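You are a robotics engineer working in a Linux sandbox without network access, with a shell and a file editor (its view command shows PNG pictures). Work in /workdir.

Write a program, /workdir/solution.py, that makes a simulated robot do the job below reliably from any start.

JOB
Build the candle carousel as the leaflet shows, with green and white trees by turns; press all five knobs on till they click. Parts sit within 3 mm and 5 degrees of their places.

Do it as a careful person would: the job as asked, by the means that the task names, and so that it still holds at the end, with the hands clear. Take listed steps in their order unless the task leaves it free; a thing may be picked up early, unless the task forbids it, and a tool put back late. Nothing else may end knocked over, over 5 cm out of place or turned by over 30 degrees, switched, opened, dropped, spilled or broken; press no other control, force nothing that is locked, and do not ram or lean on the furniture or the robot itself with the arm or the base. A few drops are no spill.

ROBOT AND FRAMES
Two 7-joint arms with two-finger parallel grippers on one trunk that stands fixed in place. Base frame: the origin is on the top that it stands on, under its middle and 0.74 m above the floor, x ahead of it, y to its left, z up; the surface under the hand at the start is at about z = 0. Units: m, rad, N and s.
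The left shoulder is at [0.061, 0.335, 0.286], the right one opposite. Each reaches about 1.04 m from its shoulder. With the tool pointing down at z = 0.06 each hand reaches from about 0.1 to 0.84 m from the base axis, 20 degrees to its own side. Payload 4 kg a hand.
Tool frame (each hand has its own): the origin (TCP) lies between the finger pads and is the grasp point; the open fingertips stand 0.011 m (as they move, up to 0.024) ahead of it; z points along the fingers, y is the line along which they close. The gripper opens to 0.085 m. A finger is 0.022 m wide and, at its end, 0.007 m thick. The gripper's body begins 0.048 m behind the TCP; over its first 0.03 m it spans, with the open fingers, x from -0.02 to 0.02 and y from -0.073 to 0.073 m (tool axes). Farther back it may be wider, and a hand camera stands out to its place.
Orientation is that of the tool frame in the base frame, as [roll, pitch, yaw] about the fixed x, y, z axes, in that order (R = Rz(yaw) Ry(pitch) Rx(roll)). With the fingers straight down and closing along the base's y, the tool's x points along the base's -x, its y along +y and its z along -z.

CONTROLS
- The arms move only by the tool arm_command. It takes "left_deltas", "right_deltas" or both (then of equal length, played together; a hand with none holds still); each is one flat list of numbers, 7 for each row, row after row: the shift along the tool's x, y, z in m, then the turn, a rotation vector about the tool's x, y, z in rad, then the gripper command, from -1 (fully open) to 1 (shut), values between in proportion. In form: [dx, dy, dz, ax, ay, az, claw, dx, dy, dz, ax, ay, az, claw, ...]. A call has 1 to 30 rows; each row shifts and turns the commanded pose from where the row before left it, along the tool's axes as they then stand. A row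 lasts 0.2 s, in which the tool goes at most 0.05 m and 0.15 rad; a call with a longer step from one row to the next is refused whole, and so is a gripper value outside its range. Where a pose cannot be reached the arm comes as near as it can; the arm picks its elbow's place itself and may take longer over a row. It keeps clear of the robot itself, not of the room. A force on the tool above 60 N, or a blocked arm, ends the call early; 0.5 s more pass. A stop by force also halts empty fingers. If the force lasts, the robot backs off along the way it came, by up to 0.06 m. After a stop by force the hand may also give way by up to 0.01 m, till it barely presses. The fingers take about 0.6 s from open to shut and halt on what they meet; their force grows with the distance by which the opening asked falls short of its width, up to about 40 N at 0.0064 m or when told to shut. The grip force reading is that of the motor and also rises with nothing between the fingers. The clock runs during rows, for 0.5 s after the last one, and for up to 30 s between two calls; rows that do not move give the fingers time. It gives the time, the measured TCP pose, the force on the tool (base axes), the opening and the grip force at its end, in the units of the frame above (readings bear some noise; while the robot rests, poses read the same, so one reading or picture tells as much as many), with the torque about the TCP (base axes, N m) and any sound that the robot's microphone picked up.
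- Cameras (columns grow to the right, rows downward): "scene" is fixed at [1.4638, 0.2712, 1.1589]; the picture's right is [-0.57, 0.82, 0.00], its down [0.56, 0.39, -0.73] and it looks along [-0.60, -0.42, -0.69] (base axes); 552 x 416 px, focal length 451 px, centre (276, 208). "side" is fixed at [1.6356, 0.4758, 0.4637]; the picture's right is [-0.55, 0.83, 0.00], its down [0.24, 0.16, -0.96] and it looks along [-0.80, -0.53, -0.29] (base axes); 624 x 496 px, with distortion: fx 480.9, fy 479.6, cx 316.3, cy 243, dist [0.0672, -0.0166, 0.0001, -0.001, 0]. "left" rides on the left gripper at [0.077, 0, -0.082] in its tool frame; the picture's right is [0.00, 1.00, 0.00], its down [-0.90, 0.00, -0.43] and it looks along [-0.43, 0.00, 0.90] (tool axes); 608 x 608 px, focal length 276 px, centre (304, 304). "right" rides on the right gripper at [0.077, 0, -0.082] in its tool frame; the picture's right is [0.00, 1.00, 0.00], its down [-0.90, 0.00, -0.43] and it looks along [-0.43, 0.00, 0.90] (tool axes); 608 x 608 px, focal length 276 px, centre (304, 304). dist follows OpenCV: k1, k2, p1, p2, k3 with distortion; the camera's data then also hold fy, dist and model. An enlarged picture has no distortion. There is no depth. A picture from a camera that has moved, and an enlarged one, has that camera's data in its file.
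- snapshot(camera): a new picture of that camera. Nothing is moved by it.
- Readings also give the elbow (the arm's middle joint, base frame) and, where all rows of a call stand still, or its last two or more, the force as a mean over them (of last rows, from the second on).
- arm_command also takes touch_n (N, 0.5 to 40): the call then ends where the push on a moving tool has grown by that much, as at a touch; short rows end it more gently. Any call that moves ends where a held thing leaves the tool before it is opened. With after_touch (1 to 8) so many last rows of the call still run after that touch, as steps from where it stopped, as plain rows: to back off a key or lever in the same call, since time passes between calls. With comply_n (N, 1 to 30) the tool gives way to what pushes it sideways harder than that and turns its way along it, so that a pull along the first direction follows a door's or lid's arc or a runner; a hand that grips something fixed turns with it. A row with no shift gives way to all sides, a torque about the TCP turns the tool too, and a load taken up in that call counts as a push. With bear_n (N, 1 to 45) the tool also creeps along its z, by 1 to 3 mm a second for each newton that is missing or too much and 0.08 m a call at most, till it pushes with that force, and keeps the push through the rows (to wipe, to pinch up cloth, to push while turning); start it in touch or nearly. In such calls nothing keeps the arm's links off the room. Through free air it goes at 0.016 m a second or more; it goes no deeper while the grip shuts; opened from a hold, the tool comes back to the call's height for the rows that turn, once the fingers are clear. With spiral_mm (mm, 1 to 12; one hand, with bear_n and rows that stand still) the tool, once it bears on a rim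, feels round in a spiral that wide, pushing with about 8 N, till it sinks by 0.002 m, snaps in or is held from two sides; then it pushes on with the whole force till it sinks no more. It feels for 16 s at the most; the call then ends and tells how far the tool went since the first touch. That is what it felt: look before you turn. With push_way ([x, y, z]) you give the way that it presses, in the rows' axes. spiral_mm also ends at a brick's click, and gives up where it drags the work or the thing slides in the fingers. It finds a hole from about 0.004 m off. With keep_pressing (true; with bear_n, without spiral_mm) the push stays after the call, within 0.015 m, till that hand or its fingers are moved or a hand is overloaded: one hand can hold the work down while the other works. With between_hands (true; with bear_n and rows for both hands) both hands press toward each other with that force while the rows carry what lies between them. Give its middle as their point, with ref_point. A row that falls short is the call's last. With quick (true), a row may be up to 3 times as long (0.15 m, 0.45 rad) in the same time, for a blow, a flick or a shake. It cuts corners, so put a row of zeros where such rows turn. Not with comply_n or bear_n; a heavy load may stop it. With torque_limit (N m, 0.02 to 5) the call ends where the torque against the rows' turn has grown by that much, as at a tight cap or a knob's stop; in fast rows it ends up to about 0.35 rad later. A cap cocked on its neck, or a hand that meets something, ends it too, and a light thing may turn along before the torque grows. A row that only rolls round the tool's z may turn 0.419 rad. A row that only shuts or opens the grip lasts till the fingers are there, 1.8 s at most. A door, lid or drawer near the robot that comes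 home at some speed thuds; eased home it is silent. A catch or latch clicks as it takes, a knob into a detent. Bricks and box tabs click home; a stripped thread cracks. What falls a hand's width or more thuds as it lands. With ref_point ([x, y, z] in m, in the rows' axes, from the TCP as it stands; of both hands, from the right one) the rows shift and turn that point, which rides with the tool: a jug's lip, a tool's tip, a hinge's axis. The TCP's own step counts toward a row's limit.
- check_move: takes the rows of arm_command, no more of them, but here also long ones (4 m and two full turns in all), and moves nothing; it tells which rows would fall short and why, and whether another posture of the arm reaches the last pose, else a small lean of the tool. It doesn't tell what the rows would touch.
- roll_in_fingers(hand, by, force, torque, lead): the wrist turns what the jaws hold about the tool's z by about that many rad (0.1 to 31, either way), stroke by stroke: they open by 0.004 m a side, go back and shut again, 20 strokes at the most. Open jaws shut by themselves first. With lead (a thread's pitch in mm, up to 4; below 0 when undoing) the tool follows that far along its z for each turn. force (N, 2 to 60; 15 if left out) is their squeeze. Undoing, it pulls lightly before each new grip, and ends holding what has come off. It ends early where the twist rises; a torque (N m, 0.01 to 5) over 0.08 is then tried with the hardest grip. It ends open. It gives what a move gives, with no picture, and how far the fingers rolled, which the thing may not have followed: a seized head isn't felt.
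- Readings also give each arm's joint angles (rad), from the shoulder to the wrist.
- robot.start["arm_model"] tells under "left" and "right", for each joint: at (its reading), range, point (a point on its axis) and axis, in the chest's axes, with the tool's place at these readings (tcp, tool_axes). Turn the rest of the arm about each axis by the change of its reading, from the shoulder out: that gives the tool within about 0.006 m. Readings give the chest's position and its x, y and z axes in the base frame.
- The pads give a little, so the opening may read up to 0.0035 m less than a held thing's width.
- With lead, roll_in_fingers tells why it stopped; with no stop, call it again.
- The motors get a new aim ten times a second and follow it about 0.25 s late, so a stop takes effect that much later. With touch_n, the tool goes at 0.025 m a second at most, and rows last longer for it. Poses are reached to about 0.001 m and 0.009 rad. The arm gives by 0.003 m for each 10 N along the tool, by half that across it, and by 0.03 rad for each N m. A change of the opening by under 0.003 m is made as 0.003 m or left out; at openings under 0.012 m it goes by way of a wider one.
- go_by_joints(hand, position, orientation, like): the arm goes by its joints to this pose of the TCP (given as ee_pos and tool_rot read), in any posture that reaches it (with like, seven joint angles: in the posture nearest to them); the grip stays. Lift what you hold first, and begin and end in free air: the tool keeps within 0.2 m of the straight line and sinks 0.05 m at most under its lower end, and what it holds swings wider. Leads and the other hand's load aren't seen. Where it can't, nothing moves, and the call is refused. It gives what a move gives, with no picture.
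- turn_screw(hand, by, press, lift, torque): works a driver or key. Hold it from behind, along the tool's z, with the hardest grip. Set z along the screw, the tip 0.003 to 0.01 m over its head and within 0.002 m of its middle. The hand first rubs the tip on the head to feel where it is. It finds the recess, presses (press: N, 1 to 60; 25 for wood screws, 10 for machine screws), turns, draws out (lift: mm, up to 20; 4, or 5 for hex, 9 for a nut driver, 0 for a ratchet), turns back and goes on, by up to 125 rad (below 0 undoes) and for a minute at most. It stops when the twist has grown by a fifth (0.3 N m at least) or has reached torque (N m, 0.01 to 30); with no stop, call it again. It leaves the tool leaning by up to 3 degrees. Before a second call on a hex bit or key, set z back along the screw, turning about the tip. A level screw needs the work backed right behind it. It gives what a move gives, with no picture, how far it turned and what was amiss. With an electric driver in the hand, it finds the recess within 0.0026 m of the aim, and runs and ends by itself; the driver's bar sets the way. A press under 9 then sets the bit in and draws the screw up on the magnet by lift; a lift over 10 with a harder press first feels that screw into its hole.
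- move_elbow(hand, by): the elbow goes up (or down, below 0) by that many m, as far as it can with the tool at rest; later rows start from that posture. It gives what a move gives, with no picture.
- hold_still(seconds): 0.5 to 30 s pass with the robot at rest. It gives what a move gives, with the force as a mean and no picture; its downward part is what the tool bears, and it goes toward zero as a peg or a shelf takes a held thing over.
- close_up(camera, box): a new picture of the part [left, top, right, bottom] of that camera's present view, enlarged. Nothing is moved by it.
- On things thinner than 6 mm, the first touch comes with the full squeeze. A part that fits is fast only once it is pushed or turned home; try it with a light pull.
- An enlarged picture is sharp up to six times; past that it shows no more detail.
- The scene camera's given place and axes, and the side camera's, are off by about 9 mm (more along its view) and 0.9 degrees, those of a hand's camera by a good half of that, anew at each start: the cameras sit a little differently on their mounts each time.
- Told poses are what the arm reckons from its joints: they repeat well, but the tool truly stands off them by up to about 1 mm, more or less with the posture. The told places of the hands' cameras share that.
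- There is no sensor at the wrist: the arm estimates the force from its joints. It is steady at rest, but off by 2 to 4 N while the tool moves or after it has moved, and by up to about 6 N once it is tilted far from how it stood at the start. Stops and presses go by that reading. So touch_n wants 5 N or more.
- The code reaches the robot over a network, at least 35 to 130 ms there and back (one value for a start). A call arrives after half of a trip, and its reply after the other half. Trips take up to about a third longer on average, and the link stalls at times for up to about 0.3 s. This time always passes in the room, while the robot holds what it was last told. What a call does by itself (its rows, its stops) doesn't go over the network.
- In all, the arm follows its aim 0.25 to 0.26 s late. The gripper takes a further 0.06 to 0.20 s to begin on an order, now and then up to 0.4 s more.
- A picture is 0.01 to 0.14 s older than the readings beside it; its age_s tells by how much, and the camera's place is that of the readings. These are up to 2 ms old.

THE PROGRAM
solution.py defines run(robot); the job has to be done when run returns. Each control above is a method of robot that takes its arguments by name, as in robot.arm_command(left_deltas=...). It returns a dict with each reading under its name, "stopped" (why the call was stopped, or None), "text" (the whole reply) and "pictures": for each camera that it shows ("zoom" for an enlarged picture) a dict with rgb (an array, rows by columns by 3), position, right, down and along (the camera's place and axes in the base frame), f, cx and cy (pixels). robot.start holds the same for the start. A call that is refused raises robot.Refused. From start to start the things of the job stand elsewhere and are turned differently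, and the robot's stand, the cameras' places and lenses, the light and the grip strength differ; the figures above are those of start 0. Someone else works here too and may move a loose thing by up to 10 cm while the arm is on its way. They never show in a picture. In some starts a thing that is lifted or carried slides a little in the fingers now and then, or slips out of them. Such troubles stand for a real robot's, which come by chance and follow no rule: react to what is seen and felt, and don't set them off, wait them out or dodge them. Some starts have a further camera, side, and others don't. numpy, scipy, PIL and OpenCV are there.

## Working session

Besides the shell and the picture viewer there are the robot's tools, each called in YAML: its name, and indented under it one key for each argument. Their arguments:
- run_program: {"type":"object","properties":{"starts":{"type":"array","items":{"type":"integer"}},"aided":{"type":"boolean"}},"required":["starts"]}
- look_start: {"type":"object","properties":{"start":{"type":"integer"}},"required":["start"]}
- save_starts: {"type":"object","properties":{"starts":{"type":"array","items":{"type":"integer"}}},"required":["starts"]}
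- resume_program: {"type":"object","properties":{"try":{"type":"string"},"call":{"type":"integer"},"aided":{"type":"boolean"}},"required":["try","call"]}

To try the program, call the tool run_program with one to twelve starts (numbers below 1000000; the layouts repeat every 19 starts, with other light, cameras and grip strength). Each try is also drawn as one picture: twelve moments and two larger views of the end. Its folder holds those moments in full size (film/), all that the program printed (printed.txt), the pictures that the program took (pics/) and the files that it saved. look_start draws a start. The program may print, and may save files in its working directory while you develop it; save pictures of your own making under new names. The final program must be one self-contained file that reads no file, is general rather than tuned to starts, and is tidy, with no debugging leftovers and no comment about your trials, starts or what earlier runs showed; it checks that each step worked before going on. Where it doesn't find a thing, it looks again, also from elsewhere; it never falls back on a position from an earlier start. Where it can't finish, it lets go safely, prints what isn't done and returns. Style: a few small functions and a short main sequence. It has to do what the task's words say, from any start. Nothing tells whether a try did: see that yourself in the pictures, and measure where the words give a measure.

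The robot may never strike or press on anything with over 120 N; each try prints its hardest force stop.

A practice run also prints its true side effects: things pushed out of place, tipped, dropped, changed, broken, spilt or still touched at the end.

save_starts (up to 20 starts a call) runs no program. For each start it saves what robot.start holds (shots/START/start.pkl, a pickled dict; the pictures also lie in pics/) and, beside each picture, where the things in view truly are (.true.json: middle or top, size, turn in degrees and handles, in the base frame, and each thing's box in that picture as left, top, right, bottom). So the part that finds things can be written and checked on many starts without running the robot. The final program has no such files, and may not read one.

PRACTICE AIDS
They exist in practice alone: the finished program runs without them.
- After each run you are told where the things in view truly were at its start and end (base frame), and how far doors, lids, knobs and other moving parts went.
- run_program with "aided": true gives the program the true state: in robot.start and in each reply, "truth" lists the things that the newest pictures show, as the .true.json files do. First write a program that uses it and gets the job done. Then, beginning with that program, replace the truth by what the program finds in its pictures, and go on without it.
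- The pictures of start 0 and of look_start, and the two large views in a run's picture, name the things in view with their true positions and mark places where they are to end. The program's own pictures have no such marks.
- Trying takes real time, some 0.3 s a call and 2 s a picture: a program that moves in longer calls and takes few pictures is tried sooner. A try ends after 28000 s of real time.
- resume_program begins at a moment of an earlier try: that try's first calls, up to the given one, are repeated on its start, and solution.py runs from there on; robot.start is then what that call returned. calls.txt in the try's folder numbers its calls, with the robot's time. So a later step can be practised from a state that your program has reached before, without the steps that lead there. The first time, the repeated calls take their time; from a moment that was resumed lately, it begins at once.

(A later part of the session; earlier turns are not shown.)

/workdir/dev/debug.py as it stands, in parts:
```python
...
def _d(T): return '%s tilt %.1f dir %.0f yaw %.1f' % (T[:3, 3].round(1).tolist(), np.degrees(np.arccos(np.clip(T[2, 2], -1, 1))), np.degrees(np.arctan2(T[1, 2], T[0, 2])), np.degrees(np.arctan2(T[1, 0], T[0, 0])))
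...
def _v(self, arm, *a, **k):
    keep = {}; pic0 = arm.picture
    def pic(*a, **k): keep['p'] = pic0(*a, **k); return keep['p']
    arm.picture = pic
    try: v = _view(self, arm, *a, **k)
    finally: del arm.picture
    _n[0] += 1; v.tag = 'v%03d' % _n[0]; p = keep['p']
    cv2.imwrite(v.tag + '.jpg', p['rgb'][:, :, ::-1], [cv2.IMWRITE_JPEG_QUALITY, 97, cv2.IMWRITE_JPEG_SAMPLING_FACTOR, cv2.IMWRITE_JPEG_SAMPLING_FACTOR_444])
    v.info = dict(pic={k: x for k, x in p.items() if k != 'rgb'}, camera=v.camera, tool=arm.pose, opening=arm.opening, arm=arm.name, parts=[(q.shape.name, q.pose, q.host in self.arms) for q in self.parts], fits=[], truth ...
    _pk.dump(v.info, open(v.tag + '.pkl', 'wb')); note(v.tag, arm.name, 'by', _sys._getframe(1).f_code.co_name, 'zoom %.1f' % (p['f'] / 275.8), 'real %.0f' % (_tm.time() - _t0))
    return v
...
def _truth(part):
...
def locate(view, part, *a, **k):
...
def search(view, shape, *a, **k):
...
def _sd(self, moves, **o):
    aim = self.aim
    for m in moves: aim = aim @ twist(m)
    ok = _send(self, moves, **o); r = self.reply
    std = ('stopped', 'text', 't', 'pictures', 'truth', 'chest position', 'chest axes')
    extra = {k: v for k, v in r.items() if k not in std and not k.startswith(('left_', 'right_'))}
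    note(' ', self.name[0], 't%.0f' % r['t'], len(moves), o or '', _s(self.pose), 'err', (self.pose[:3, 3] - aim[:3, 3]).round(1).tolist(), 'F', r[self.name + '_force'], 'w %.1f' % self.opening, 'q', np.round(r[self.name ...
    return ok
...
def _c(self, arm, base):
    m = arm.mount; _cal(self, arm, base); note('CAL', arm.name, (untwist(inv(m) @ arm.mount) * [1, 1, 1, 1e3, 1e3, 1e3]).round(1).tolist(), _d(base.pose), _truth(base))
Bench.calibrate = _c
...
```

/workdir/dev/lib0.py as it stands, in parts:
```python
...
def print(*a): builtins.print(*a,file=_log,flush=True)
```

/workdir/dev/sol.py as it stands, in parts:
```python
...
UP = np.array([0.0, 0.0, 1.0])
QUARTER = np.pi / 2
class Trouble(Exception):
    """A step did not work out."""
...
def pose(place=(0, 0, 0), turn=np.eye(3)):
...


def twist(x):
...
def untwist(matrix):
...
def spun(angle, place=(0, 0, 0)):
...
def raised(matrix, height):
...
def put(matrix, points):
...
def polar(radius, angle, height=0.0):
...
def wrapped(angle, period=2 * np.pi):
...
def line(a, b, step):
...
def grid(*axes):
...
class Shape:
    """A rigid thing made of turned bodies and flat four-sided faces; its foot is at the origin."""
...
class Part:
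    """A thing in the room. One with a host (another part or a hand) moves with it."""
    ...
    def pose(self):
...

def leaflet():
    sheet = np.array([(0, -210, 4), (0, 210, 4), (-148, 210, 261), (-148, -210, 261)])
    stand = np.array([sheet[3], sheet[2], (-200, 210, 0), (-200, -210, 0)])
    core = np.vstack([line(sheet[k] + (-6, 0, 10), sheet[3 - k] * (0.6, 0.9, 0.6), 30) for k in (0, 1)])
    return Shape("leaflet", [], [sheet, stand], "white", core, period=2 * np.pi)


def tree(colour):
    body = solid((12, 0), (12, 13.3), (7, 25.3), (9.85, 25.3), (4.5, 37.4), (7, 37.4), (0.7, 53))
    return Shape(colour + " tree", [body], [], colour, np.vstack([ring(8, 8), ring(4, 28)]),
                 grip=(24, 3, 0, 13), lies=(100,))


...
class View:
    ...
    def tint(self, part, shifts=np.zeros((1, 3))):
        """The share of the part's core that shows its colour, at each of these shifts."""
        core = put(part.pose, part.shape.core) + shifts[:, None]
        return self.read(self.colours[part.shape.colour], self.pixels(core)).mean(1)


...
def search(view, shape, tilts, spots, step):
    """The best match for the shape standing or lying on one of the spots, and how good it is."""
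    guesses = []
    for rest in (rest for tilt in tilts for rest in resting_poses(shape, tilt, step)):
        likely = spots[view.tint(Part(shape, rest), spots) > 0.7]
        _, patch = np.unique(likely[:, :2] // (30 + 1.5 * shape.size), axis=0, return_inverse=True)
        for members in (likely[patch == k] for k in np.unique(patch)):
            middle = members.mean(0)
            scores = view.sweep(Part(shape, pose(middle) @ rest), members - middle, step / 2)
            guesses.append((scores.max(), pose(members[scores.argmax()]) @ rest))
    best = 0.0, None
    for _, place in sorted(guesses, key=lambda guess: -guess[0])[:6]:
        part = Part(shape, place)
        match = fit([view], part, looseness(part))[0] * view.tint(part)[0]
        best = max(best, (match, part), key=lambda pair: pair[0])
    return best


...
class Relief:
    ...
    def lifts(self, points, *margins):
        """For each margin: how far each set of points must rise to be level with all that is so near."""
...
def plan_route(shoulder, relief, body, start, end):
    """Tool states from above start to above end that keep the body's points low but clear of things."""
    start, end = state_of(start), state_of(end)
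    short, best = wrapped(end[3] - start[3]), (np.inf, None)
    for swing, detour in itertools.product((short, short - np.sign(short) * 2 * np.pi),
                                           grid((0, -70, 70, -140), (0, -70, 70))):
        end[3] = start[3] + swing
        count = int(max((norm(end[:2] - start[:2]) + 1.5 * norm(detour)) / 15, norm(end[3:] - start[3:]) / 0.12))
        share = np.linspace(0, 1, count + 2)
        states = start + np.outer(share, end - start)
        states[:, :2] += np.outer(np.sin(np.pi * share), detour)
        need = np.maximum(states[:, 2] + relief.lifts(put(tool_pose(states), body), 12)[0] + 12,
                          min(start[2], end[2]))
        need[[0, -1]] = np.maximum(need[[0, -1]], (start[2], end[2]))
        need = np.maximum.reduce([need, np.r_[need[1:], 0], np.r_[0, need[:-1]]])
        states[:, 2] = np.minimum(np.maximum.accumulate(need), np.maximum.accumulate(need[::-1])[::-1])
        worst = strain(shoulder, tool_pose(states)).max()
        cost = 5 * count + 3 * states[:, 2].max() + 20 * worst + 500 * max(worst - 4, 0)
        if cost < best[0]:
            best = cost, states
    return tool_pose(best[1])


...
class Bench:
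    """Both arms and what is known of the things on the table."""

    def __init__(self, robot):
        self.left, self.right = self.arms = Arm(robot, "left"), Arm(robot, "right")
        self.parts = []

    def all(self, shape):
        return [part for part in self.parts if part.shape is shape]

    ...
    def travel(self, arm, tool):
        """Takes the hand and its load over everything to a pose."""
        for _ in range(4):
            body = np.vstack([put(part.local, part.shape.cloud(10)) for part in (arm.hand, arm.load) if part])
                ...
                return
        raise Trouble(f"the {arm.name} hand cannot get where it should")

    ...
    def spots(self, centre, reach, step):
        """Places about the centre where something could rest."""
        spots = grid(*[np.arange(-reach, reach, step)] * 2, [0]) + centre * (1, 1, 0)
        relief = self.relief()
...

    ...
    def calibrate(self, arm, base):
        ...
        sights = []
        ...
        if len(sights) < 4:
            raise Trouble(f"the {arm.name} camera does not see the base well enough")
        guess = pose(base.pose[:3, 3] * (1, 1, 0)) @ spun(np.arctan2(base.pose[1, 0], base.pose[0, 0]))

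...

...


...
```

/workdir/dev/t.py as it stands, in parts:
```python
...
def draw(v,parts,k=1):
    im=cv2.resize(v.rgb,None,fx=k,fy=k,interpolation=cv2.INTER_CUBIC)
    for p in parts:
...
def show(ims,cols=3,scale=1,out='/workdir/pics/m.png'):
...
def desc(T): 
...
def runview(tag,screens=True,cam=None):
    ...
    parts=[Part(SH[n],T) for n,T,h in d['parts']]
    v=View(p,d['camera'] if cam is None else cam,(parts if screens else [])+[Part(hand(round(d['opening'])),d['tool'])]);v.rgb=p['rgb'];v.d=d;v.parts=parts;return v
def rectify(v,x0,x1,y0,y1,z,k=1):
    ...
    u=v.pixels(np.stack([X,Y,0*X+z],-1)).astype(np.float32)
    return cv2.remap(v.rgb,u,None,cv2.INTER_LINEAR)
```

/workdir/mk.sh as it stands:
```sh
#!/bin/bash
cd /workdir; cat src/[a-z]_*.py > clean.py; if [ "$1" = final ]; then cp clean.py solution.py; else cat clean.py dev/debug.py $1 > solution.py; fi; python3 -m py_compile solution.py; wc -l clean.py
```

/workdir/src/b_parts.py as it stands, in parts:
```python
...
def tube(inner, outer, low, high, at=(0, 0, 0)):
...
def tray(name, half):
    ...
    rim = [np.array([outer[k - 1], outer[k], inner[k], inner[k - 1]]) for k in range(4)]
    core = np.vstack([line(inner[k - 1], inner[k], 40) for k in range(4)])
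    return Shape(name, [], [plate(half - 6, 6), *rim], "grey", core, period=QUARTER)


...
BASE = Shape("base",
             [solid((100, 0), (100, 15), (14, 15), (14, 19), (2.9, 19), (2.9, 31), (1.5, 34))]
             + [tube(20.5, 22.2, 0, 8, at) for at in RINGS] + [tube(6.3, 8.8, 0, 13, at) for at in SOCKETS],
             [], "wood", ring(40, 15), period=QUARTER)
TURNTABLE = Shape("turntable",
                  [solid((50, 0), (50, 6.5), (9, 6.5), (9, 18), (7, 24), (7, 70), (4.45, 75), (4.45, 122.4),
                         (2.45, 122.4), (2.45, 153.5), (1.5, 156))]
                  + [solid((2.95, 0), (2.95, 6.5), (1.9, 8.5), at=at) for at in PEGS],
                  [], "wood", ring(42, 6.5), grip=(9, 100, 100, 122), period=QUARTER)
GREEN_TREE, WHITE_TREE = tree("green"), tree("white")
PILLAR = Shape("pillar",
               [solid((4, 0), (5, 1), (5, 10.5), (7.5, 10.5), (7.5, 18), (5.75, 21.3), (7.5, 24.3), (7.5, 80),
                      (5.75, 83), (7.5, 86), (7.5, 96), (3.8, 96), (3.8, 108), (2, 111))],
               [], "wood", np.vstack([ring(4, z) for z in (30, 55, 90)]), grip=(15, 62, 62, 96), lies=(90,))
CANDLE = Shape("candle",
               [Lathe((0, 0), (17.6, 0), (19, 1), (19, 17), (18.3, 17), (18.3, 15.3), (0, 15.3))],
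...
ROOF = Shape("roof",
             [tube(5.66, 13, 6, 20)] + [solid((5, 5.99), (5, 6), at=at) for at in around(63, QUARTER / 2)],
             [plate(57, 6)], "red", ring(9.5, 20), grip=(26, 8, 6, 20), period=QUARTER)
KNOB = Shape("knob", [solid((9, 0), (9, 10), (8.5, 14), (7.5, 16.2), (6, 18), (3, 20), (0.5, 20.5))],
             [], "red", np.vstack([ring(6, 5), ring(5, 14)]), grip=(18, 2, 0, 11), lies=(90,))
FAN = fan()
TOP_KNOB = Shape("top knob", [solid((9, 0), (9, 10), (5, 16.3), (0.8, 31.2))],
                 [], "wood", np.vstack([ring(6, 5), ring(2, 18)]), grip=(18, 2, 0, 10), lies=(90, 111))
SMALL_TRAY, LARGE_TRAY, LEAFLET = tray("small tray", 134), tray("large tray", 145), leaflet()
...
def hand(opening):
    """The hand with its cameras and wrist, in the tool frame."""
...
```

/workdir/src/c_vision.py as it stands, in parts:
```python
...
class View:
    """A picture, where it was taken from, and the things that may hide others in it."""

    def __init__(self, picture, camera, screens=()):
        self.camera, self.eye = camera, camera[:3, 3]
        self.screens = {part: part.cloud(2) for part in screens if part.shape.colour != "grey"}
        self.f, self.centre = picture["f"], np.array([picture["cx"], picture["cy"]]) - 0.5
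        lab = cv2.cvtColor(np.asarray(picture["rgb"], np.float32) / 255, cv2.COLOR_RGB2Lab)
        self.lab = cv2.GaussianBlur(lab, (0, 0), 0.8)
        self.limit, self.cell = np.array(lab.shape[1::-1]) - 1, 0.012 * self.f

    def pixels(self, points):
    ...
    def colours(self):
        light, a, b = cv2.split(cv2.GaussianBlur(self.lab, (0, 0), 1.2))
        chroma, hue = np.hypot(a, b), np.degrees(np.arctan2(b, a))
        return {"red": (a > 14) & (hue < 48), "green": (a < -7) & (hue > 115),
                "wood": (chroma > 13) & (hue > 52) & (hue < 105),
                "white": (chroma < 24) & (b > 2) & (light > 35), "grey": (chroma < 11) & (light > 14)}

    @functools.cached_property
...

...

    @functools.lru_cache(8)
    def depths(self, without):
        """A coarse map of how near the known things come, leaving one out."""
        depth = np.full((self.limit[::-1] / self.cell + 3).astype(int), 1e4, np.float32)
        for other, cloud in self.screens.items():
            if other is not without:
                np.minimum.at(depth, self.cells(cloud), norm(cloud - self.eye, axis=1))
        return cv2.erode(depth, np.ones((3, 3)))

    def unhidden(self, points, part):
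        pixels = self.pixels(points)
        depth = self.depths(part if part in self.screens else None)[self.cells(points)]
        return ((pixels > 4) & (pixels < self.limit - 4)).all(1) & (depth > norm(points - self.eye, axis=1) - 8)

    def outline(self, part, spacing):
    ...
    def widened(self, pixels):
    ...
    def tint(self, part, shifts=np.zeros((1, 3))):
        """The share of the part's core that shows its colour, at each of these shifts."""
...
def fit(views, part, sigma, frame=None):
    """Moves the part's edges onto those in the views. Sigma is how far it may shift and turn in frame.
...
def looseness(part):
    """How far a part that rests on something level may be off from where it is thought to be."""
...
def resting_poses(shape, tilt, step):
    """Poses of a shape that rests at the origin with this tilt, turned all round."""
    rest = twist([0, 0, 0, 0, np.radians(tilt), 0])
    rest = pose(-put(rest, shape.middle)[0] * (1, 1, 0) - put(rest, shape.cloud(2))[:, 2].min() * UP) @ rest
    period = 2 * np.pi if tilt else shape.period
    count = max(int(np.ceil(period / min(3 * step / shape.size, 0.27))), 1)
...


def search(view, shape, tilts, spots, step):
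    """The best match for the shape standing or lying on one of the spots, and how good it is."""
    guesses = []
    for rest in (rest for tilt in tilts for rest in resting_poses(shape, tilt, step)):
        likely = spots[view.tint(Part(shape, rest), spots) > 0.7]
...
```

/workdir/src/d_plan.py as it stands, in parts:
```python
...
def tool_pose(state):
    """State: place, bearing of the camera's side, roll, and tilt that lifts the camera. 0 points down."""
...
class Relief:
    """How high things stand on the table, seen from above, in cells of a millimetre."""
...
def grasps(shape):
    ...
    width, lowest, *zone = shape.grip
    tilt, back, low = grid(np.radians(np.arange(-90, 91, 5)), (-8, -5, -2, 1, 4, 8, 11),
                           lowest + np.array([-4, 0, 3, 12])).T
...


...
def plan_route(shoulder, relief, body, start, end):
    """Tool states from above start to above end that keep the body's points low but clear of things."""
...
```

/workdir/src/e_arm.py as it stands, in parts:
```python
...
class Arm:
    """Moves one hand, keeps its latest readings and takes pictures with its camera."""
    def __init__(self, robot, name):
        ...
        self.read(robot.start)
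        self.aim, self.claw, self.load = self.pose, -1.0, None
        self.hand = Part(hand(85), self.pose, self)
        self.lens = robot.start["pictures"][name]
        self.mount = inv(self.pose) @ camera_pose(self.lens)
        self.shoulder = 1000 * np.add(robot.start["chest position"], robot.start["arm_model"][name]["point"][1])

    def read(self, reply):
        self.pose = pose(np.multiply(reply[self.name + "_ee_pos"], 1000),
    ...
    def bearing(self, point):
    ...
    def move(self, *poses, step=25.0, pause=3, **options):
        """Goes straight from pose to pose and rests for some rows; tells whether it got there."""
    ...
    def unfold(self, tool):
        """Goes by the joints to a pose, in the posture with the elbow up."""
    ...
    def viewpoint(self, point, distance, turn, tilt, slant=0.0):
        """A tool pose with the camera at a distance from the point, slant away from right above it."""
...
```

View /workdir/pics/m.png

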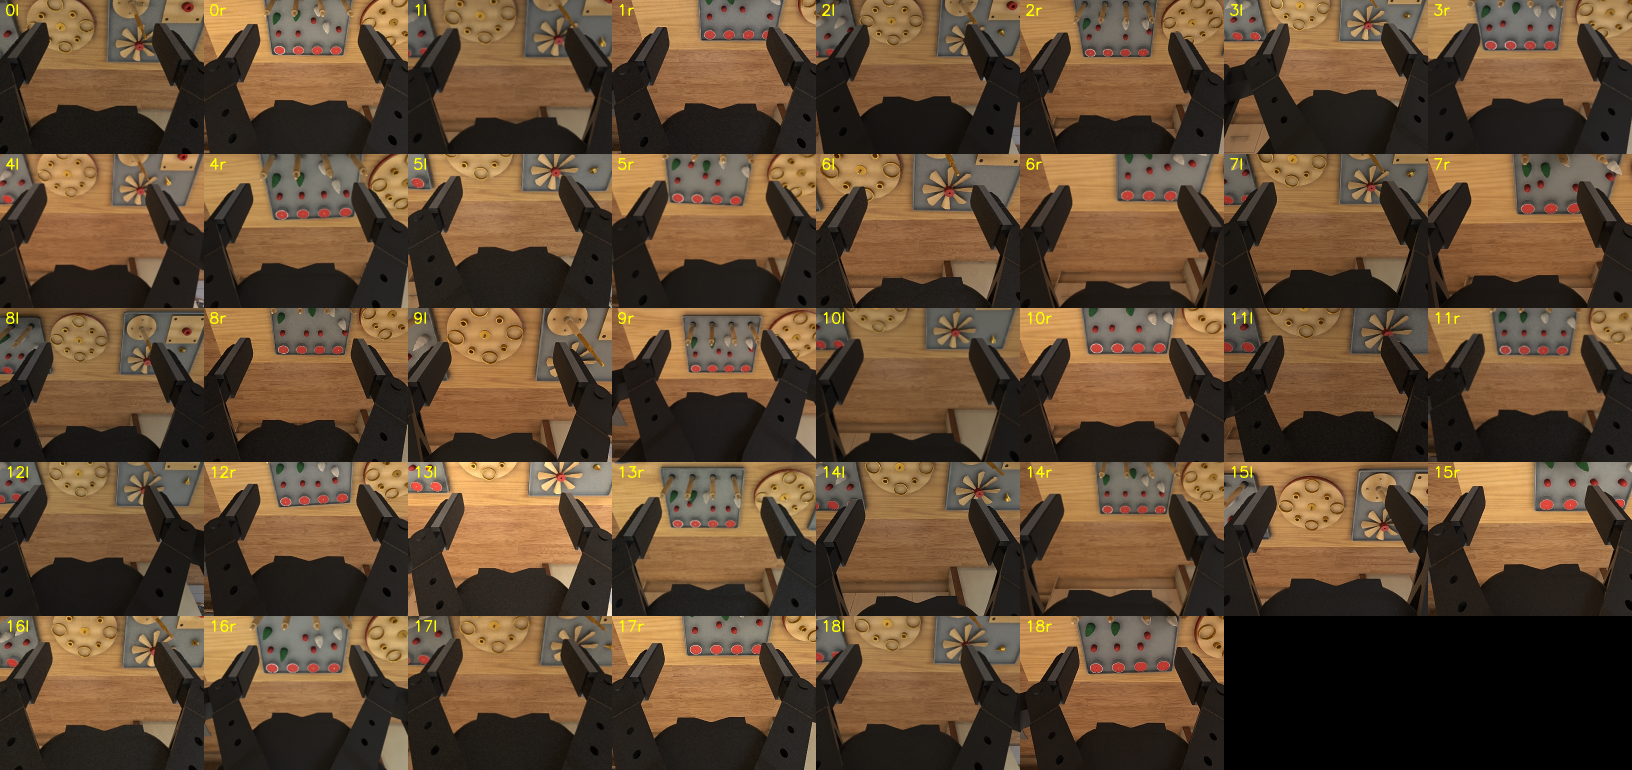

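```bash
cd /workdir && python3 - <<'E'
import re
def sub(f,a,b,n=1):
    s=open(f).read(); assert a in s,(f,a); open(f,'w').write(s.replace(a,b) if n==0 else s.replace(a,b,n))
f='src/c_vision.py'
sub(f,'''    def __init__(self, picture, camera, screens=()):
        self.camera, self.eye = camera, camera[:3, 3]
        self.screens = {part: part.cloud(2) for part in screens if part.shape.colour != "grey"}
        self.f, self.centre = picture["f"], np.array([picture["cx"], picture["cy"]]) - 0.5
        lab = cv2.cvtColor(np.asarray(picture["rgb"], np.float32) / 255, cv2.COLOR_RGB2Lab)
        self.lab = cv2.GaussianBlur(lab, (0, 0), 0.8)
        self.limit, self.cell = np.array(lab.shape[1::-1]) - 1, 0.012 * self.f
''','''    def __init__(self, picture, camera, gains, screens):
        self.camera, self.eye = camera, camera[:3, 3]
        self.screens = [part for part in screens if part.shape.colour != "grey"]
        self.f, self.centre = picture["f"], np.array([picture["cx"], picture["cy"]]) - 0.5
        self.rgb = cv2.GaussianBlur(np.float32(picture["rgb"] * gains / 255), (0, 0), 0.8).clip(0, 1)
        self.lab = cv2.cvtColor(self.rgb, cv2.COLOR_RGB2Lab)
        self.limit, self.cell = np.array(self.rgb.shape[1::-1]) - 1, 0.012 * self.f
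''')
sub(f,'''        light, a, b = cv2.split(cv2.GaussianBlur(self.lab, (0, 0), 1.2))
        chroma, hue = np.hypot(a, b), np.degrees(np.arctan2(b, a))
        return {"red": (a > 14) & (hue < 48), "green": (a < -7) & (hue > 115),
                "wood": (chroma > 13) & (hue > 52) & (hue < 105),
                "white": (chroma < 24) & (b > 2) & (light > 35), "grey": (chroma < 11) & (light > 14)}
''','''        r, g, b = cv2.split(np.log(cv2.GaussianBlur(self.rgb, (0, 0), 1.2) + 0.01))
        red, green = (r - g > 0.45) & (r - g > 2 * (g - b)), r - g < -0.15
        plain = ~red & ~green
        return {"red": red, "green": green, "wood": plain & (r - b > 0.45), "grey": plain & (r - b < 0.35),
                "white": plain & (r - b > 0.15) & (r - b < 0.65)}
''')
sub(f,'''    @functools.lru_cache(8)
    def depths(self, without):
        """A coarse map of how near the known things come, leaving one out."""
        depth = np.full((self.limit[::-1] / self.cell + 3).astype(int), 1e4, np.float32)
        for other, cloud in self.screens.items():
            if other is not without:
                np.minimum.at(depth, self.cells(cloud), norm(cloud - self.eye, axis=1))
        return cv2.erode(depth, np.ones((3, 3)))

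    def unhidden(self, points, part):
        pixels = self.pixels(points)
        depth = self.depths(part if part in self.screens else None)[self.cells(points)]
        return ((pixels > 4) & (pixels < self.limit - 4)).all(1) & (depth > norm(points - self.eye, axis=1) - 8)
''','''    @functools.lru_cache(64)
    def depths(self, shape, place):
        """A coarse map of how near a shape with this pose, given as bytes, comes to the camera."""
        cloud = put(np.frombuffer(place).reshape(4, 4), shape.cloud(2))
        depth = np.full((self.limit[::-1] / self.cell + 3).astype(int), 1e4)
        np.minimum.at(depth, self.cells(cloud), norm(cloud - self.eye, axis=1))
        return cv2.erode(depth, np.ones((3, 3)))

    def unhidden(self, points, part):
        pixels, cells, distance = self.pixels(points), self.cells(points), norm(points - self.eye, axis=1)
        shown = ((pixels > 4) & (pixels < self.limit - 4)).all(1)
        for other in self.screens:
            if other is not part:
                shown &= self.depths(other.shape, other.pose.tobytes())[cells] > distance - 8
        return shown
''')
sub(f,'''    rest = pose(-put(rest, shape.middle)[0] * (1, 1, 0) - put(rest, shape.cloud(2))[:, 2].min() * UP) @ rest
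''','''    if tilt:
        rest[:3, 3] = -put(rest, shape.middle)[0] * (1, 1, 0) - put(rest, shape.cloud(2))[:, 2].min() * UP
''')
sub(f,'''def search(view, shape, tilts, spots, step):
    """The best match for the shape standing or lying on one of the spots, and how good it is."""
    guesses = []
    for rest in (rest for tilt in tilts for rest in resting_poses(shape, tilt, step)):''','''def search(view, shape, spots, step):
    """The best match for the shape standing or lying on one of the spots, and how good it is."""
    guesses = []
    for rest in (rest for tilt in (0, *shape.lies) for rest in resting_poses(shape, tilt, step)):''')
sub('src/b_parts.py','''    core = np.vstack([line(inner[k - 1], inner[k], 40) for k in range(4)])''','''    core = np.vstack([line(inner[k - 1], inner[k], 30) for k in range(4)]) * (0.97, 0.97, 0.5)''')
sub('src/b_parts.py','''CANDLE = Shape''','''HOLDER = Shape("holder", [tube(6, 10, 0, 11)], [], "grey")
CANDLE = Shape''')
sub('src/e_arm.py','''        self.aim, self.claw, self.load = self.pose, -1.0, None
''','''        self.aim, self.claw, self.load, self.gains = self.pose, -1.0, None, np.ones(3)
''')
sub('src/d_plan.py','np.arange(-90, 91, 5)','np.arange(-30, 91, 5)')
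E
cat > src/f_bench.py <<'E'
# ---------------------------------------------------------------- the workplace

KIT = {LARGE_TRAY: {TURNTABLE: 1, ROOF: 1, FAN: 1, TOP_KNOB: 1},
       SMALL_TRAY: {CANDLE: 4, GREEN_TREE: 2, WHITE_TREE: 2, PILLAR: 4, KNOB: 4}}
WOOD = np.array([190, 145, 90])  # each camera's colours are balanced so that the base looks like this
GOOD_MATCH = 0.2


class Bench:
    """Both arms and what is known of the things on the table."""

    def __init__(self, robot):
        self.left, self.right = self.arms = Arm(robot, "left"), Arm(robot, "right")
        self.parts = []

    def all(self, shape):
        return [part for part in self.parts if part.shape is shape]

    def relief(self, *without):
        return Relief(part for part in self.parts if part not in without and part.host not in self.arms)

    def view(self, arm, point=None, radius=None):
        picture = arm.picture(point, radius)
        return View(picture, arm.pose @ arm.mount, arm.gains, self.parts + [arm.hand])

    def travel(self, arm, tool):
        """Takes the hand and its load over everything to a pose, with the other hand out of the way."""
        for other in self.arms:
            if other is not arm and norm(other.aim[:3, 3] - other.rest[:3, 3]) > 30:
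                self.fly(other, other.rest)
        self.fly(arm, tool)

    def fly(self, arm, tool):
        body = np.vstack([put(part.local, part.shape.cloud(10)) for part in (arm.hand, arm.load) if part])
        for _ in range(4):
            route = plan_route(arm.shoulder, self.relief(), body, arm.aim, tool)
            if arm.move(route[0], pause=0) and arm.move(*route[1:], pause=0) and arm.move(tool):
                return
        raise Trouble(f"the {arm.name} hand cannot get where it should")

    def spots(self, centre, reach, step):
        """Places about the centre where something could rest."""
        spots = grid(*[np.arange(-reach, reach, step)] * 2, [0]) + centre * (1, 1, 0)
        relief = self.relief(*self.all(HOLDER))
        spots[:, 2] = relief.widened(1).take(relief.cells(spots))
        return spots[spots[:, 2] < 7]

    def overviews(self):
        """Yields views of the whole table, from high above it."""
        for arm, x, y in ((self.right, 600, -80), (self.left, 600, 180), (self.right, 560, -260),
                          (self.left, 560, 340), (self.left, 660, 80)):
            self.travel(arm, arm.viewpoint(np.array([x, y, 0]), 440, -1.2 * arm.side, 0.35))
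            yield self.view(arm)

    def find(self, *shapes):
        """Finds large things on the table; known ones keep the like turn nearest to their old one."""
        shapes = list(shapes)
        for view in self.overviews():
            view.screens = view.screens[-1:]
            for shape in shapes[:]:
                match, part = search(view, shape, grid(*[range(-350, 350, 5)] * 2, [0]) + view.eye * (1, 1, 0), 5)
                if match > GOOD_MATCH:
                    shapes.remove(shape)
                    self.parts += [] if self.all(shape) else [part]
                    known = self.all(shape)[0]
                    turn = untwist(inv(known.pose) @ part.pose)[5]
                    known.pose = part.pose @ spun(wrapped(turn, shape.period) - turn)
            if not shapes:
                return
        raise Trouble(f"the {shapes[0].name} is not to be seen")

    def survey(self, arm, tray, turn=0.0):
        self.travel(arm, arm.viewpoint(tray.middle, 330, turn, 0.15))
        view = self.view(arm, tray.middle, 170)
        locate(view, tray, 12, looseness(tray))
        for shape, count in KIT[tray.shape].items():
            while len(self.all(shape)) < count:
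                match, part = search(view, shape, self.spots(tray.middle, 140, 2), 2)
                if match < GOOD_MATCH:
                    break
                self.parts.append(part)
                view.screens.append(part)

    def calibrate(self, arm, base):
        """Finds how the hand's camera really sits, and its colour cast, from views of the base."""
        sights, colours = [], []
        for aside, distance, turn, tilt in ((0, 300, 0, 0), (0, 300, 1.3, 0), (90, 420, 0.6, 0.45),
                                            (0, 310, 0, 0.6), (-90, 420, -0.6, 0.45), (0, 300, -1.3, 0)):
            point = base.middle + polar(aside, arm.bearing(base.middle) + turn + QUARTER)
            self.travel(arm, arm.viewpoint(point, distance, turn, tilt, 0.3 - 0.7 * tilt))
            view, seen = self.view(arm, base.middle, 125), Part(BASE, base.pose)
            view.screens.remove(base)
            locate(view, seen, 30, (5, 5, 15, 0.01, 0.01, 0.03))
            match, firmness = fit([view], seen, (20, 20, 20, 0.1, 0.1, 0.1), seen.pose)
            if match > GOOD_MATCH:
                spread = inv(firmness) + np.diag(np.square([0.3, 0.3, 0.3, 0.0015, 0.0015, 0.0015]))
                sights.append((view.camera, seen.pose, np.linalg.cholesky(inv(spread)).T))
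                colours.extend(view.read(view.rgb, view.pixels(put(seen.pose, BASE.core))))
        if len(sights) < 4:
            raise Trouble(f"the {arm.name} camera does not see the base well enough")
        guess = spun(untwist(base.pose)[5], base.pose[:3, 3] * (1, 1, 0))

        def misfit(x):
            errors = [weight @ untwist(inv(seen) @ camera @ inv(twist(x[:6])) @ inv(camera) @ guess @ twist(x[6:]))
                      for camera, seen, weight in sights]
            return np.concatenate(errors + [x / (6, 6, 12, 0.012, 0.012, 0.012, 20, 20, 0.5, 0.001, 0.001, 0.1)])

        x = least_squares(misfit, np.zeros(12), loss="soft_l1", f_scale=2).x
        arm.mount, base.pose = arm.mount @ twist(x[:6]), guess @ twist(x[6:] * (1, 1, 1, 0, 0, 1))
        arm.gains = WOOD / 255 / np.median(colours, 0)


def run(robot):
    bench = Bench(robot)
    for arm in bench.arms:
        arm.move(raised(arm.aim, max(370 - arm.aim[2, 3], 0)))
    for arm in bench.arms:
        arm.unfold(arm.rest)
    bench.find(BASE)
    base = bench.all(BASE)[0]
    for arm in bench.right, bench.left:
        bench.calibrate(arm, base)
    bench.find(LEAFLET, SMALL_TRAY, LARGE_TRAY)
    for arm, tray in ((bench.left, LARGE_TRAY), (bench.right, SMALL_TRAY)):
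        bench.survey(arm, bench.all(tray)[0])


E
python3 - <<'E'
def sub(f,a,b,n=1):
    s=open(f).read(); assert a in s,(f,a); open(f,'w').write(s.replace(a,b) if n==0 else s.replace(a,b,n))
sub('/workdir/src/e_arm.py','''[name]["point"][1])
''','''[name]["point"][1])
        self.rest = tool_pose([470, 430 * self.side, 370, 0, 0, 0])
''')
f='/workdir/dev/t.py'
sub(f,"v=View(p,d['camera'] if cam is None else cam,(parts if screens else [])+[Part(hand(round(d['opening'])),d['tool'])]);v.rgb=p['rgb'];","v=View(p,d['camera'] if cam is None else cam,d.get('gains',1),(parts if screens else [])+[Part(hand(round(d['opening'])),d['tool'])]);v.raw=p['rgb'];")
sub(f,"cv2.resize(v.rgb,","cv2.resize(v.raw,");sub(f,"cv2.remap(v.rgb,","cv2.remap(v.raw,")
f='/workdir/dev/debug.py'
sub(f,"camera=v.camera,","camera=v.camera, gains=arm.gains,")
sub(f,"not k.startswith(('left_', 'right_'))","not k.startswith(('left', 'right'))")
sub(f,"_d(base.pose), _truth(base))","_d(base.pose), _truth(base), 'gains', arm.gains.round(2))")
E
cd dev; cat > t7.py <<'E'
from t import *
ims=[]
for t in ('011/v001','011/v003','011/v002'):
    v=runview(t);ps=[]
    for s in (BASE,LEAFLET,SMALL_TRAY,LARGE_TRAY):
        t0=time.time();m,p=search(v,s,grid(*[range(-350, 350, 5)] * 2, [0]) + v.eye * (1, 1, 0),5);print(t,s.name,round(m,2),p and desc(p.pose),p and v.tint(p),round(time.time()-t0,1))
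        if p and m>0.12: ps.append(p)
    ims.append(draw(v,ps))
show(ims,3)
E
python3 t7.py
```

```text
011/v001 base 0.25 [593.6    1.77  -0.03] tilt 0.0 dir 91 yaw 6.2 [1.] 2.3
011/v001 leaflet 0.29 [437.38  78.27  -0.02] tilt 0.0 dir 163 yaw -3.0 [0.93] 4.8
011/v001 small tray 0.27 [ 638.99 -253.68    0.12] tilt 0.0 dir -147 yaw -0.2 [0.93] 1.1
011/v001 large tray 0.17 [213.52  69.56   0.02] tilt 0.0 dir -156 yaw 86.1 [0.77] 1.2
011/v003 base 0.24 [594.23  10.31  -0.03] tilt 0.0 dir 110 yaw 4.2 [1.] 2.4
011/v003 leaflet 0.26 [465.63 156.35   0.02] tilt 0.0 dir -132 yaw -89.9 [0.71] 3.4
011/v003 small tray 0.23 [ 641.58 -242.73   -0.01] tilt 0.0 dir -103 yaw -0.3 [0.82] 1.1
011/v003 large tray 0.19 [296.56   0.27  -0.02] tilt 0.0 dir -4 yaw 86.8 [0.7] 1.3
011/v002 base 0.56 [595.26  19.25   0.1 ] tilt 0.0 dir 110 yaw 5.7 [1.] 2.6
011/v002 leaflet 0.54 [239.33 -64.76   0.01] tilt 0.0 dir 177 yaw 115.8 [1.] 3.6
011/v002 small tray 0.15 [621.47 304.03   0.03] tilt 0.0 dir -58 yaw -0.3 [0.75] 0.9
011/v002 large tray 0.22 [638.73 311.21  -0.25] tilt 0.0 dir 19 yaw -0.2 [0.7] 1.0
```

View /workdir/pics/m.png

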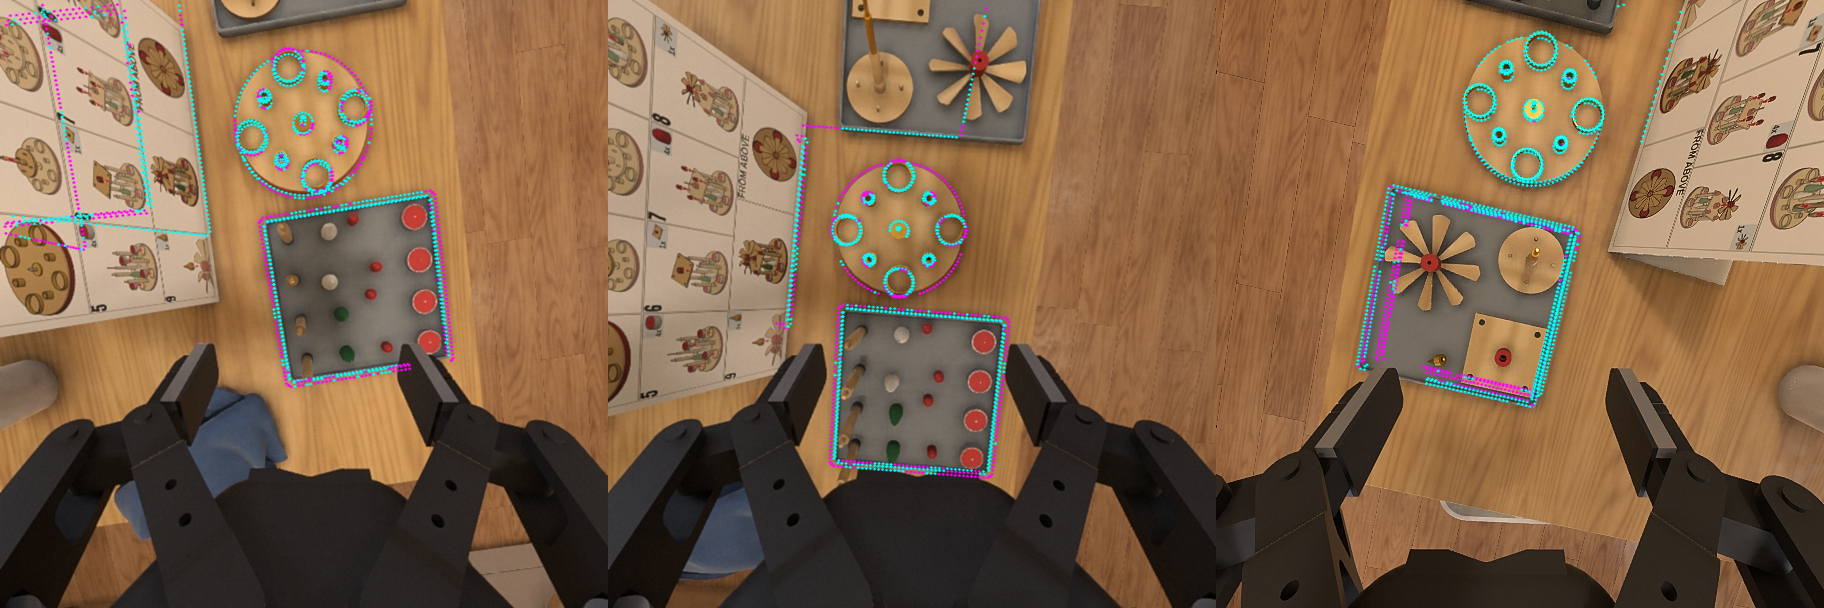

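```bash
cd /workdir && cat > dev/sub.py <<'E'
def sub(f,a,b,n=1):
    f='/workdir/'+(f if '/' in f else __import__('glob').glob('/workdir/src/'+f+'_*.py')[0][9:])
    s=open(f).read(); assert a in s,(f,a); open(f,'w').write(s.replace(a,b) if n==0 else s.replace(a,b,n))
def between(f,a,z,b):
    f='/workdir/'+(f if '/' in f else __import__('glob').glob('/workdir/src/'+f+'_*.py')[0][9:])
    s=open(f).read(); i=s.index(a); j=s.index(z,i) if z else len(s); open(f,'w').write(s[:i]+b+s[j:])
E
PYTHONPATH=dev python3 - <<'E'
from sub import *
between('b','def leaflet','def tree','''def leaflet():
    sheet = np.array([(0, -210, 4), (0, 210, 4), (-148, 210, 261), (-148, -210, 261)])
    core = np.vstack([line(sheet[k], sheet[3 - k], 60)[1:-1] * (1, y, 1) for k in (0, 1) for y in (0.3, 0.9)])
    return Shape("leaflet", [], [sheet], "white", core, period=2 * np.pi)


''')
sub('c','''spots) > 0.7]''','''spots) > 0.6]''')
sub('c','''        match = fit([view], part, looseness(part))[0] * view.tint(part)[0]
''','''        match = fit([view], part, looseness(part))[0] * min(view.tint(part)[0] / 0.7, 1)
        match *= min(view.unhidden(part.cloud(5), part).mean() / 0.7, 1)
''')
sub('c','''        return self.read(self.colours[part.shape.colour], self.pixels(core)).mean(1)''','''        return self.read(self.colours[part.shape.colour] & self.inside, self.pixels(core)).mean(1)''')
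sub('c','''0.012 * self.f
''','''0.012 * self.f
        self.inside = np.pad(np.ones(self.limit[::-1] - 1, bool), 1)
''')
sub('d','''        need = np.maximum(states[:, 2] + relief.lifts(put(tool_pose(states), body), 12)[0] + 12,
                          min(start[2], end[2]))
        need[[0, -1]] = np.maximum(need[[0, -1]], (start[2], end[2]))
''','''        need = states[:, 2] + np.maximum(relief.lifts(put(tool_pose(states), body), 12)[0] + 12, 0)
''')
between('f','    def overviews','    def survey','''    def overviews(self):
        """Yields views of the whole table, from high above it."""
        for x, y, height in ((490, 210, 560), (490, -140, 560), (560, -260, 440), (560, 340, 440), (660, 80, 440)):
            arm = self.left if y > 0 else self.right
            self.travel(arm, arm.viewpoint(np.array([x, y, 0]), height, -1.4 * arm.side, 0.45))
            yield self.view(arm)

    def find(self, *shapes):
        """Finds large things on the table; known ones keep the like turn nearest to their old one."""
        best = {shape: (GOOD_MATCH, None) for shape in shapes}
        for count, view in enumerate(self.overviews()):
            view.screens = view.screens[-1:]
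            spots = grid(*[range(-300, 300, 6)] * 2, [0]) + view.eye * (1, 1, 0)
            for shape in shapes:
                best[shape] = max(best[shape], search(view, shape, spots, 6), key=lambda pair: pair[0])
            if count and all(part for _, part in best.values()):
                break
        for shape, (_, part) in best.items():
            if not part:
                raise Trouble(f"the {shape.name} is not to be seen")
            self.parts += [] if self.all(shape) else [part]
            known = self.all(shape)[0]
            turn = untwist(inv(known.pose) @ part.pose)[5]
            known.pose = part.pose @ spun(wrapped(turn, shape.period) - turn)

''')
E
./mk.sh
```

```text
808 clean.py
```

run_program:
  starts: [9,13,10]
  aided: true

```text
start 9: the program ran to its end; ended at 172 s after 92 calls; force stops 0; side effects: none; picture: runs/012_start9/film.png
truly, at the start (base frame, m): carousel base middle [0.59, 0.013, 0.017], turned 96.0 degrees; carousel turntable middle [0.545, 0.223, 0.084], turned 0.0 degrees; wooden tree middle [0.607, -0.355, 0.033], turned 0.0 degrees; carousel pillar middle [0.54, -0.355, 0.063], turned 0.0 degrees; carousel candle middle [0.74, -0.355, 0.015], turned 0.0 degrees; wooden tree middle [0.596, -0.234, 0.033], turned -38.0 degrees; carousel pillar middle [0.54, -0.288, 0.063], turned 0.0 degrees; carousel candle middle [0.74, -0.288, 0.015], turned 0.0 degrees; wooden tree middle [0.607, -0.288, 0.033], turned 0.0 degrees; carousel pillar middle [0.54, -0.222, 0.063], turned 0.0 degrees; carousel candle middle [0.74, -0.222, 0.015], turned 0.0 degrees; wooden tree middle [0.607, -0.155, 0.033], turned 0.0 degrees; carousel pillar middle [0.54, -0.155, 0.063], turned 0.0 degrees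; carousel candle middle [0.74, -0.155, 0.015], turned 0.0 degrees; carousel roof middle [0.554, 0.377, 0.016], turned 90.0 degrees; carousel fan middle [0.69, 0.26, 0.018], turned 0.0 degrees
truly, at the end (base frame, m): carousel base middle [0.59, 0.013, 0.017], turned 96.0 degrees; carousel turntable middle [0.545, 0.223, 0.084], turned 0.0 degrees; wooden tree middle [0.607, -0.355, 0.033], turned 0.0 degrees; carousel pillar middle [0.54, -0.355, 0.063], turned 0.0 degrees; carousel candle middle [0.74, -0.355, 0.015], turned 0.0 degrees; wooden tree middle [0.596, -0.234, 0.033], turned -38.0 degrees; carousel pillar middle [0.54, -0.288, 0.063], turned 0.0 degrees; carousel candle middle [0.74, -0.288, 0.015], turned 0.0 degrees; wooden tree middle [0.607, -0.288, 0.033], turned 0.0 degrees; carousel pillar middle [0.54, -0.222, 0.063], turned 0.0 degrees; carousel candle middle [0.74, -0.222, 0.015], turned 0.0 degrees; wooden tree middle [0.607, -0.155, 0.033], turned 0.0 degrees; carousel pillar middle [0.54, -0.155, 0.063], turned 0.0 degrees; carousel candle middle [0.74, -0.155, 0.015], turned 0.0 degrees; carousel roof middle [0.554, 0.377, 0.016], turned 90.0 degrees; carousel fan middle [0.69, 0.26, 0.018], turned 0.0 degrees

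start 13: the program ran to its end; ended at 164 s after 92 calls; force stops 0; side effects: none; picture: runs/012_start13/film.png
truly, at the start (base frame, m): carousel base middle [0.601, -0.025, 0.017], turned 91.0 degrees; carousel turntable middle [0.545, 0.173, 0.084], turned 0.0 degrees; wooden tree middle [0.591, -0.405, 0.033], turned 0.0 degrees; carousel pillar middle [0.524, -0.404, 0.063], turned 0.0 degrees; carousel candle middle [0.724, -0.406, 0.015], turned 0.0 degrees; wooden tree middle [0.593, -0.293, 0.033], turned -53.0 degrees; carousel pillar middle [0.525, -0.338, 0.063], turned 0.0 degrees; carousel candle middle [0.725, -0.339, 0.015], turned 0.0 degrees; wooden tree middle [0.591, -0.338, 0.033], turned 0.0 degrees; carousel pillar middle [0.525, -0.271, 0.063], turned 0.0 degrees; carousel candle middle [0.725, -0.272, 0.015], turned 0.0 degrees; wooden tree middle [0.612, -0.187, 0.033], turned -168.0 degrees; carousel pillar middle [0.526, -0.204, 0.063], turned 0.0 degrees; carousel candle middle [0.726, -0.206, 0.015], turned 0.0 degrees; carousel roof middle [0.554, 0.327, 0.016], turned 90.0 degrees; carousel fan middle [0.69, 0.21, 0.018], turned 0.0 degrees
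truly, at the end (base frame, m): carousel base middle [0.601, -0.025, 0.017], turned 91.0 degrees; carousel turntable middle [0.545, 0.173, 0.084], turned 0.0 degrees; wooden tree middle [0.591, -0.405, 0.033], turned 0.0 degrees; carousel pillar middle [0.524, -0.404, 0.063], turned 0.0 degrees; carousel candle middle [0.724, -0.406, 0.015], turned 0.0 degrees; wooden tree middle [0.593, -0.293, 0.033], turned -53.0 degrees; carousel pillar middle [0.525, -0.338, 0.063], turned 0.0 degrees; carousel candle middle [0.725, -0.339, 0.015], turned 0.0 degrees; wooden tree middle [0.591, -0.338, 0.033], turned 0.0 degrees; carousel pillar middle [0.525, -0.271, 0.063], turned 0.0 degrees; carousel candle middle [0.725, -0.272, 0.015], turned 0.0 degrees; wooden tree middle [0.612, -0.187, 0.033], turned -168.0 degrees; carousel pillar middle [0.526, -0.204, 0.063], turned 0.0 degrees; carousel candle middle [0.726, -0.206, 0.015], turned 0.0 degrees; carousel roof middle [0.554, 0.327, 0.016], turned 90.0 degrees; carousel fan middle [0.69, 0.21, 0.018], turned 0.0 degrees

start 10: the program ran to its end; ended at 170 s after 91 calls; force stops 0; side effects: none; picture: runs/012_start10/film.png
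truly, at the start (base frame, m): carousel base middle [0.539, 0.0, 0.017], turned 89.0 degrees; carousel turntable middle [0.495, 0.223, 0.084], turned 0.0 degrees; wooden tree middle [0.557, -0.355, 0.033], turned 0.0 degrees; carousel pillar middle [0.49, -0.355, 0.063], turned 0.0 degrees; carousel candle middle [0.69, -0.355, 0.015], turned 0.0 degrees; wooden tree middle [0.58, -0.187, 0.033], turned -179.0 degrees; carousel pillar middle [0.49, -0.288, 0.063], turned 0.0 degrees; carousel candle middle [0.69, -0.288, 0.015], turned 0.0 degrees; wooden tree middle [0.555, -0.251, 0.033], turned -90.0 degrees; carousel pillar middle [0.49, -0.222, 0.063], turned 0.0 degrees; carousel candle middle [0.69, -0.222, 0.015], turned 0.0 degrees; wooden tree middle [0.579, -0.143, 0.033], turned 44.0 degrees; carousel pillar middle [0.49, -0.155, 0.063], turned 0.0 degrees; carousel candle middle [0.69, -0.155, 0.015], turned 0.0 degrees; carousel roof middle [0.504, 0.377, 0.016], turned 90.0 degrees; carousel fan middle [0.64, 0.26, 0.018], turned 0.0 degrees
truly, at the end (base frame, m): carousel base middle [0.539, 0.0, 0.017], turned 89.0 degrees; carousel turntable middle [0.495, 0.223, 0.084], turned 0.0 degrees; wooden tree middle [0.557, -0.355, 0.033], turned 0.0 degrees; carousel pillar middle [0.49, -0.355, 0.063], turned 0.0 degrees; carousel candle middle [0.69, -0.355, 0.015], turned 0.0 degrees; wooden tree middle [0.58, -0.187, 0.033], turned -179.0 degrees; carousel pillar middle [0.49, -0.288, 0.063], turned 0.0 degrees; carousel candle middle [0.69, -0.288, 0.015], turned 0.0 degrees; wooden tree middle [0.555, -0.251, 0.033], turned -90.0 degrees; carousel pillar middle [0.49, -0.222, 0.063], turned 0.0 degrees; carousel candle middle [0.69, -0.222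, 0.015], turned 0.0 degrees; wooden tree middle [0.579, -0.143, 0.033], turned 44.0 degrees; carousel pillar middle [0.49, -0.155, 0.063], turned 0.0 degrees; carousel candle middle [0.69, -0.155, 0.015], turned 0.0 degrees; carousel roof middle [0.504, 0.377, 0.016], turned 90.0 degrees; carousel fan middle [0.64, 0.26, 0.018], turned 0.0 degrees
```

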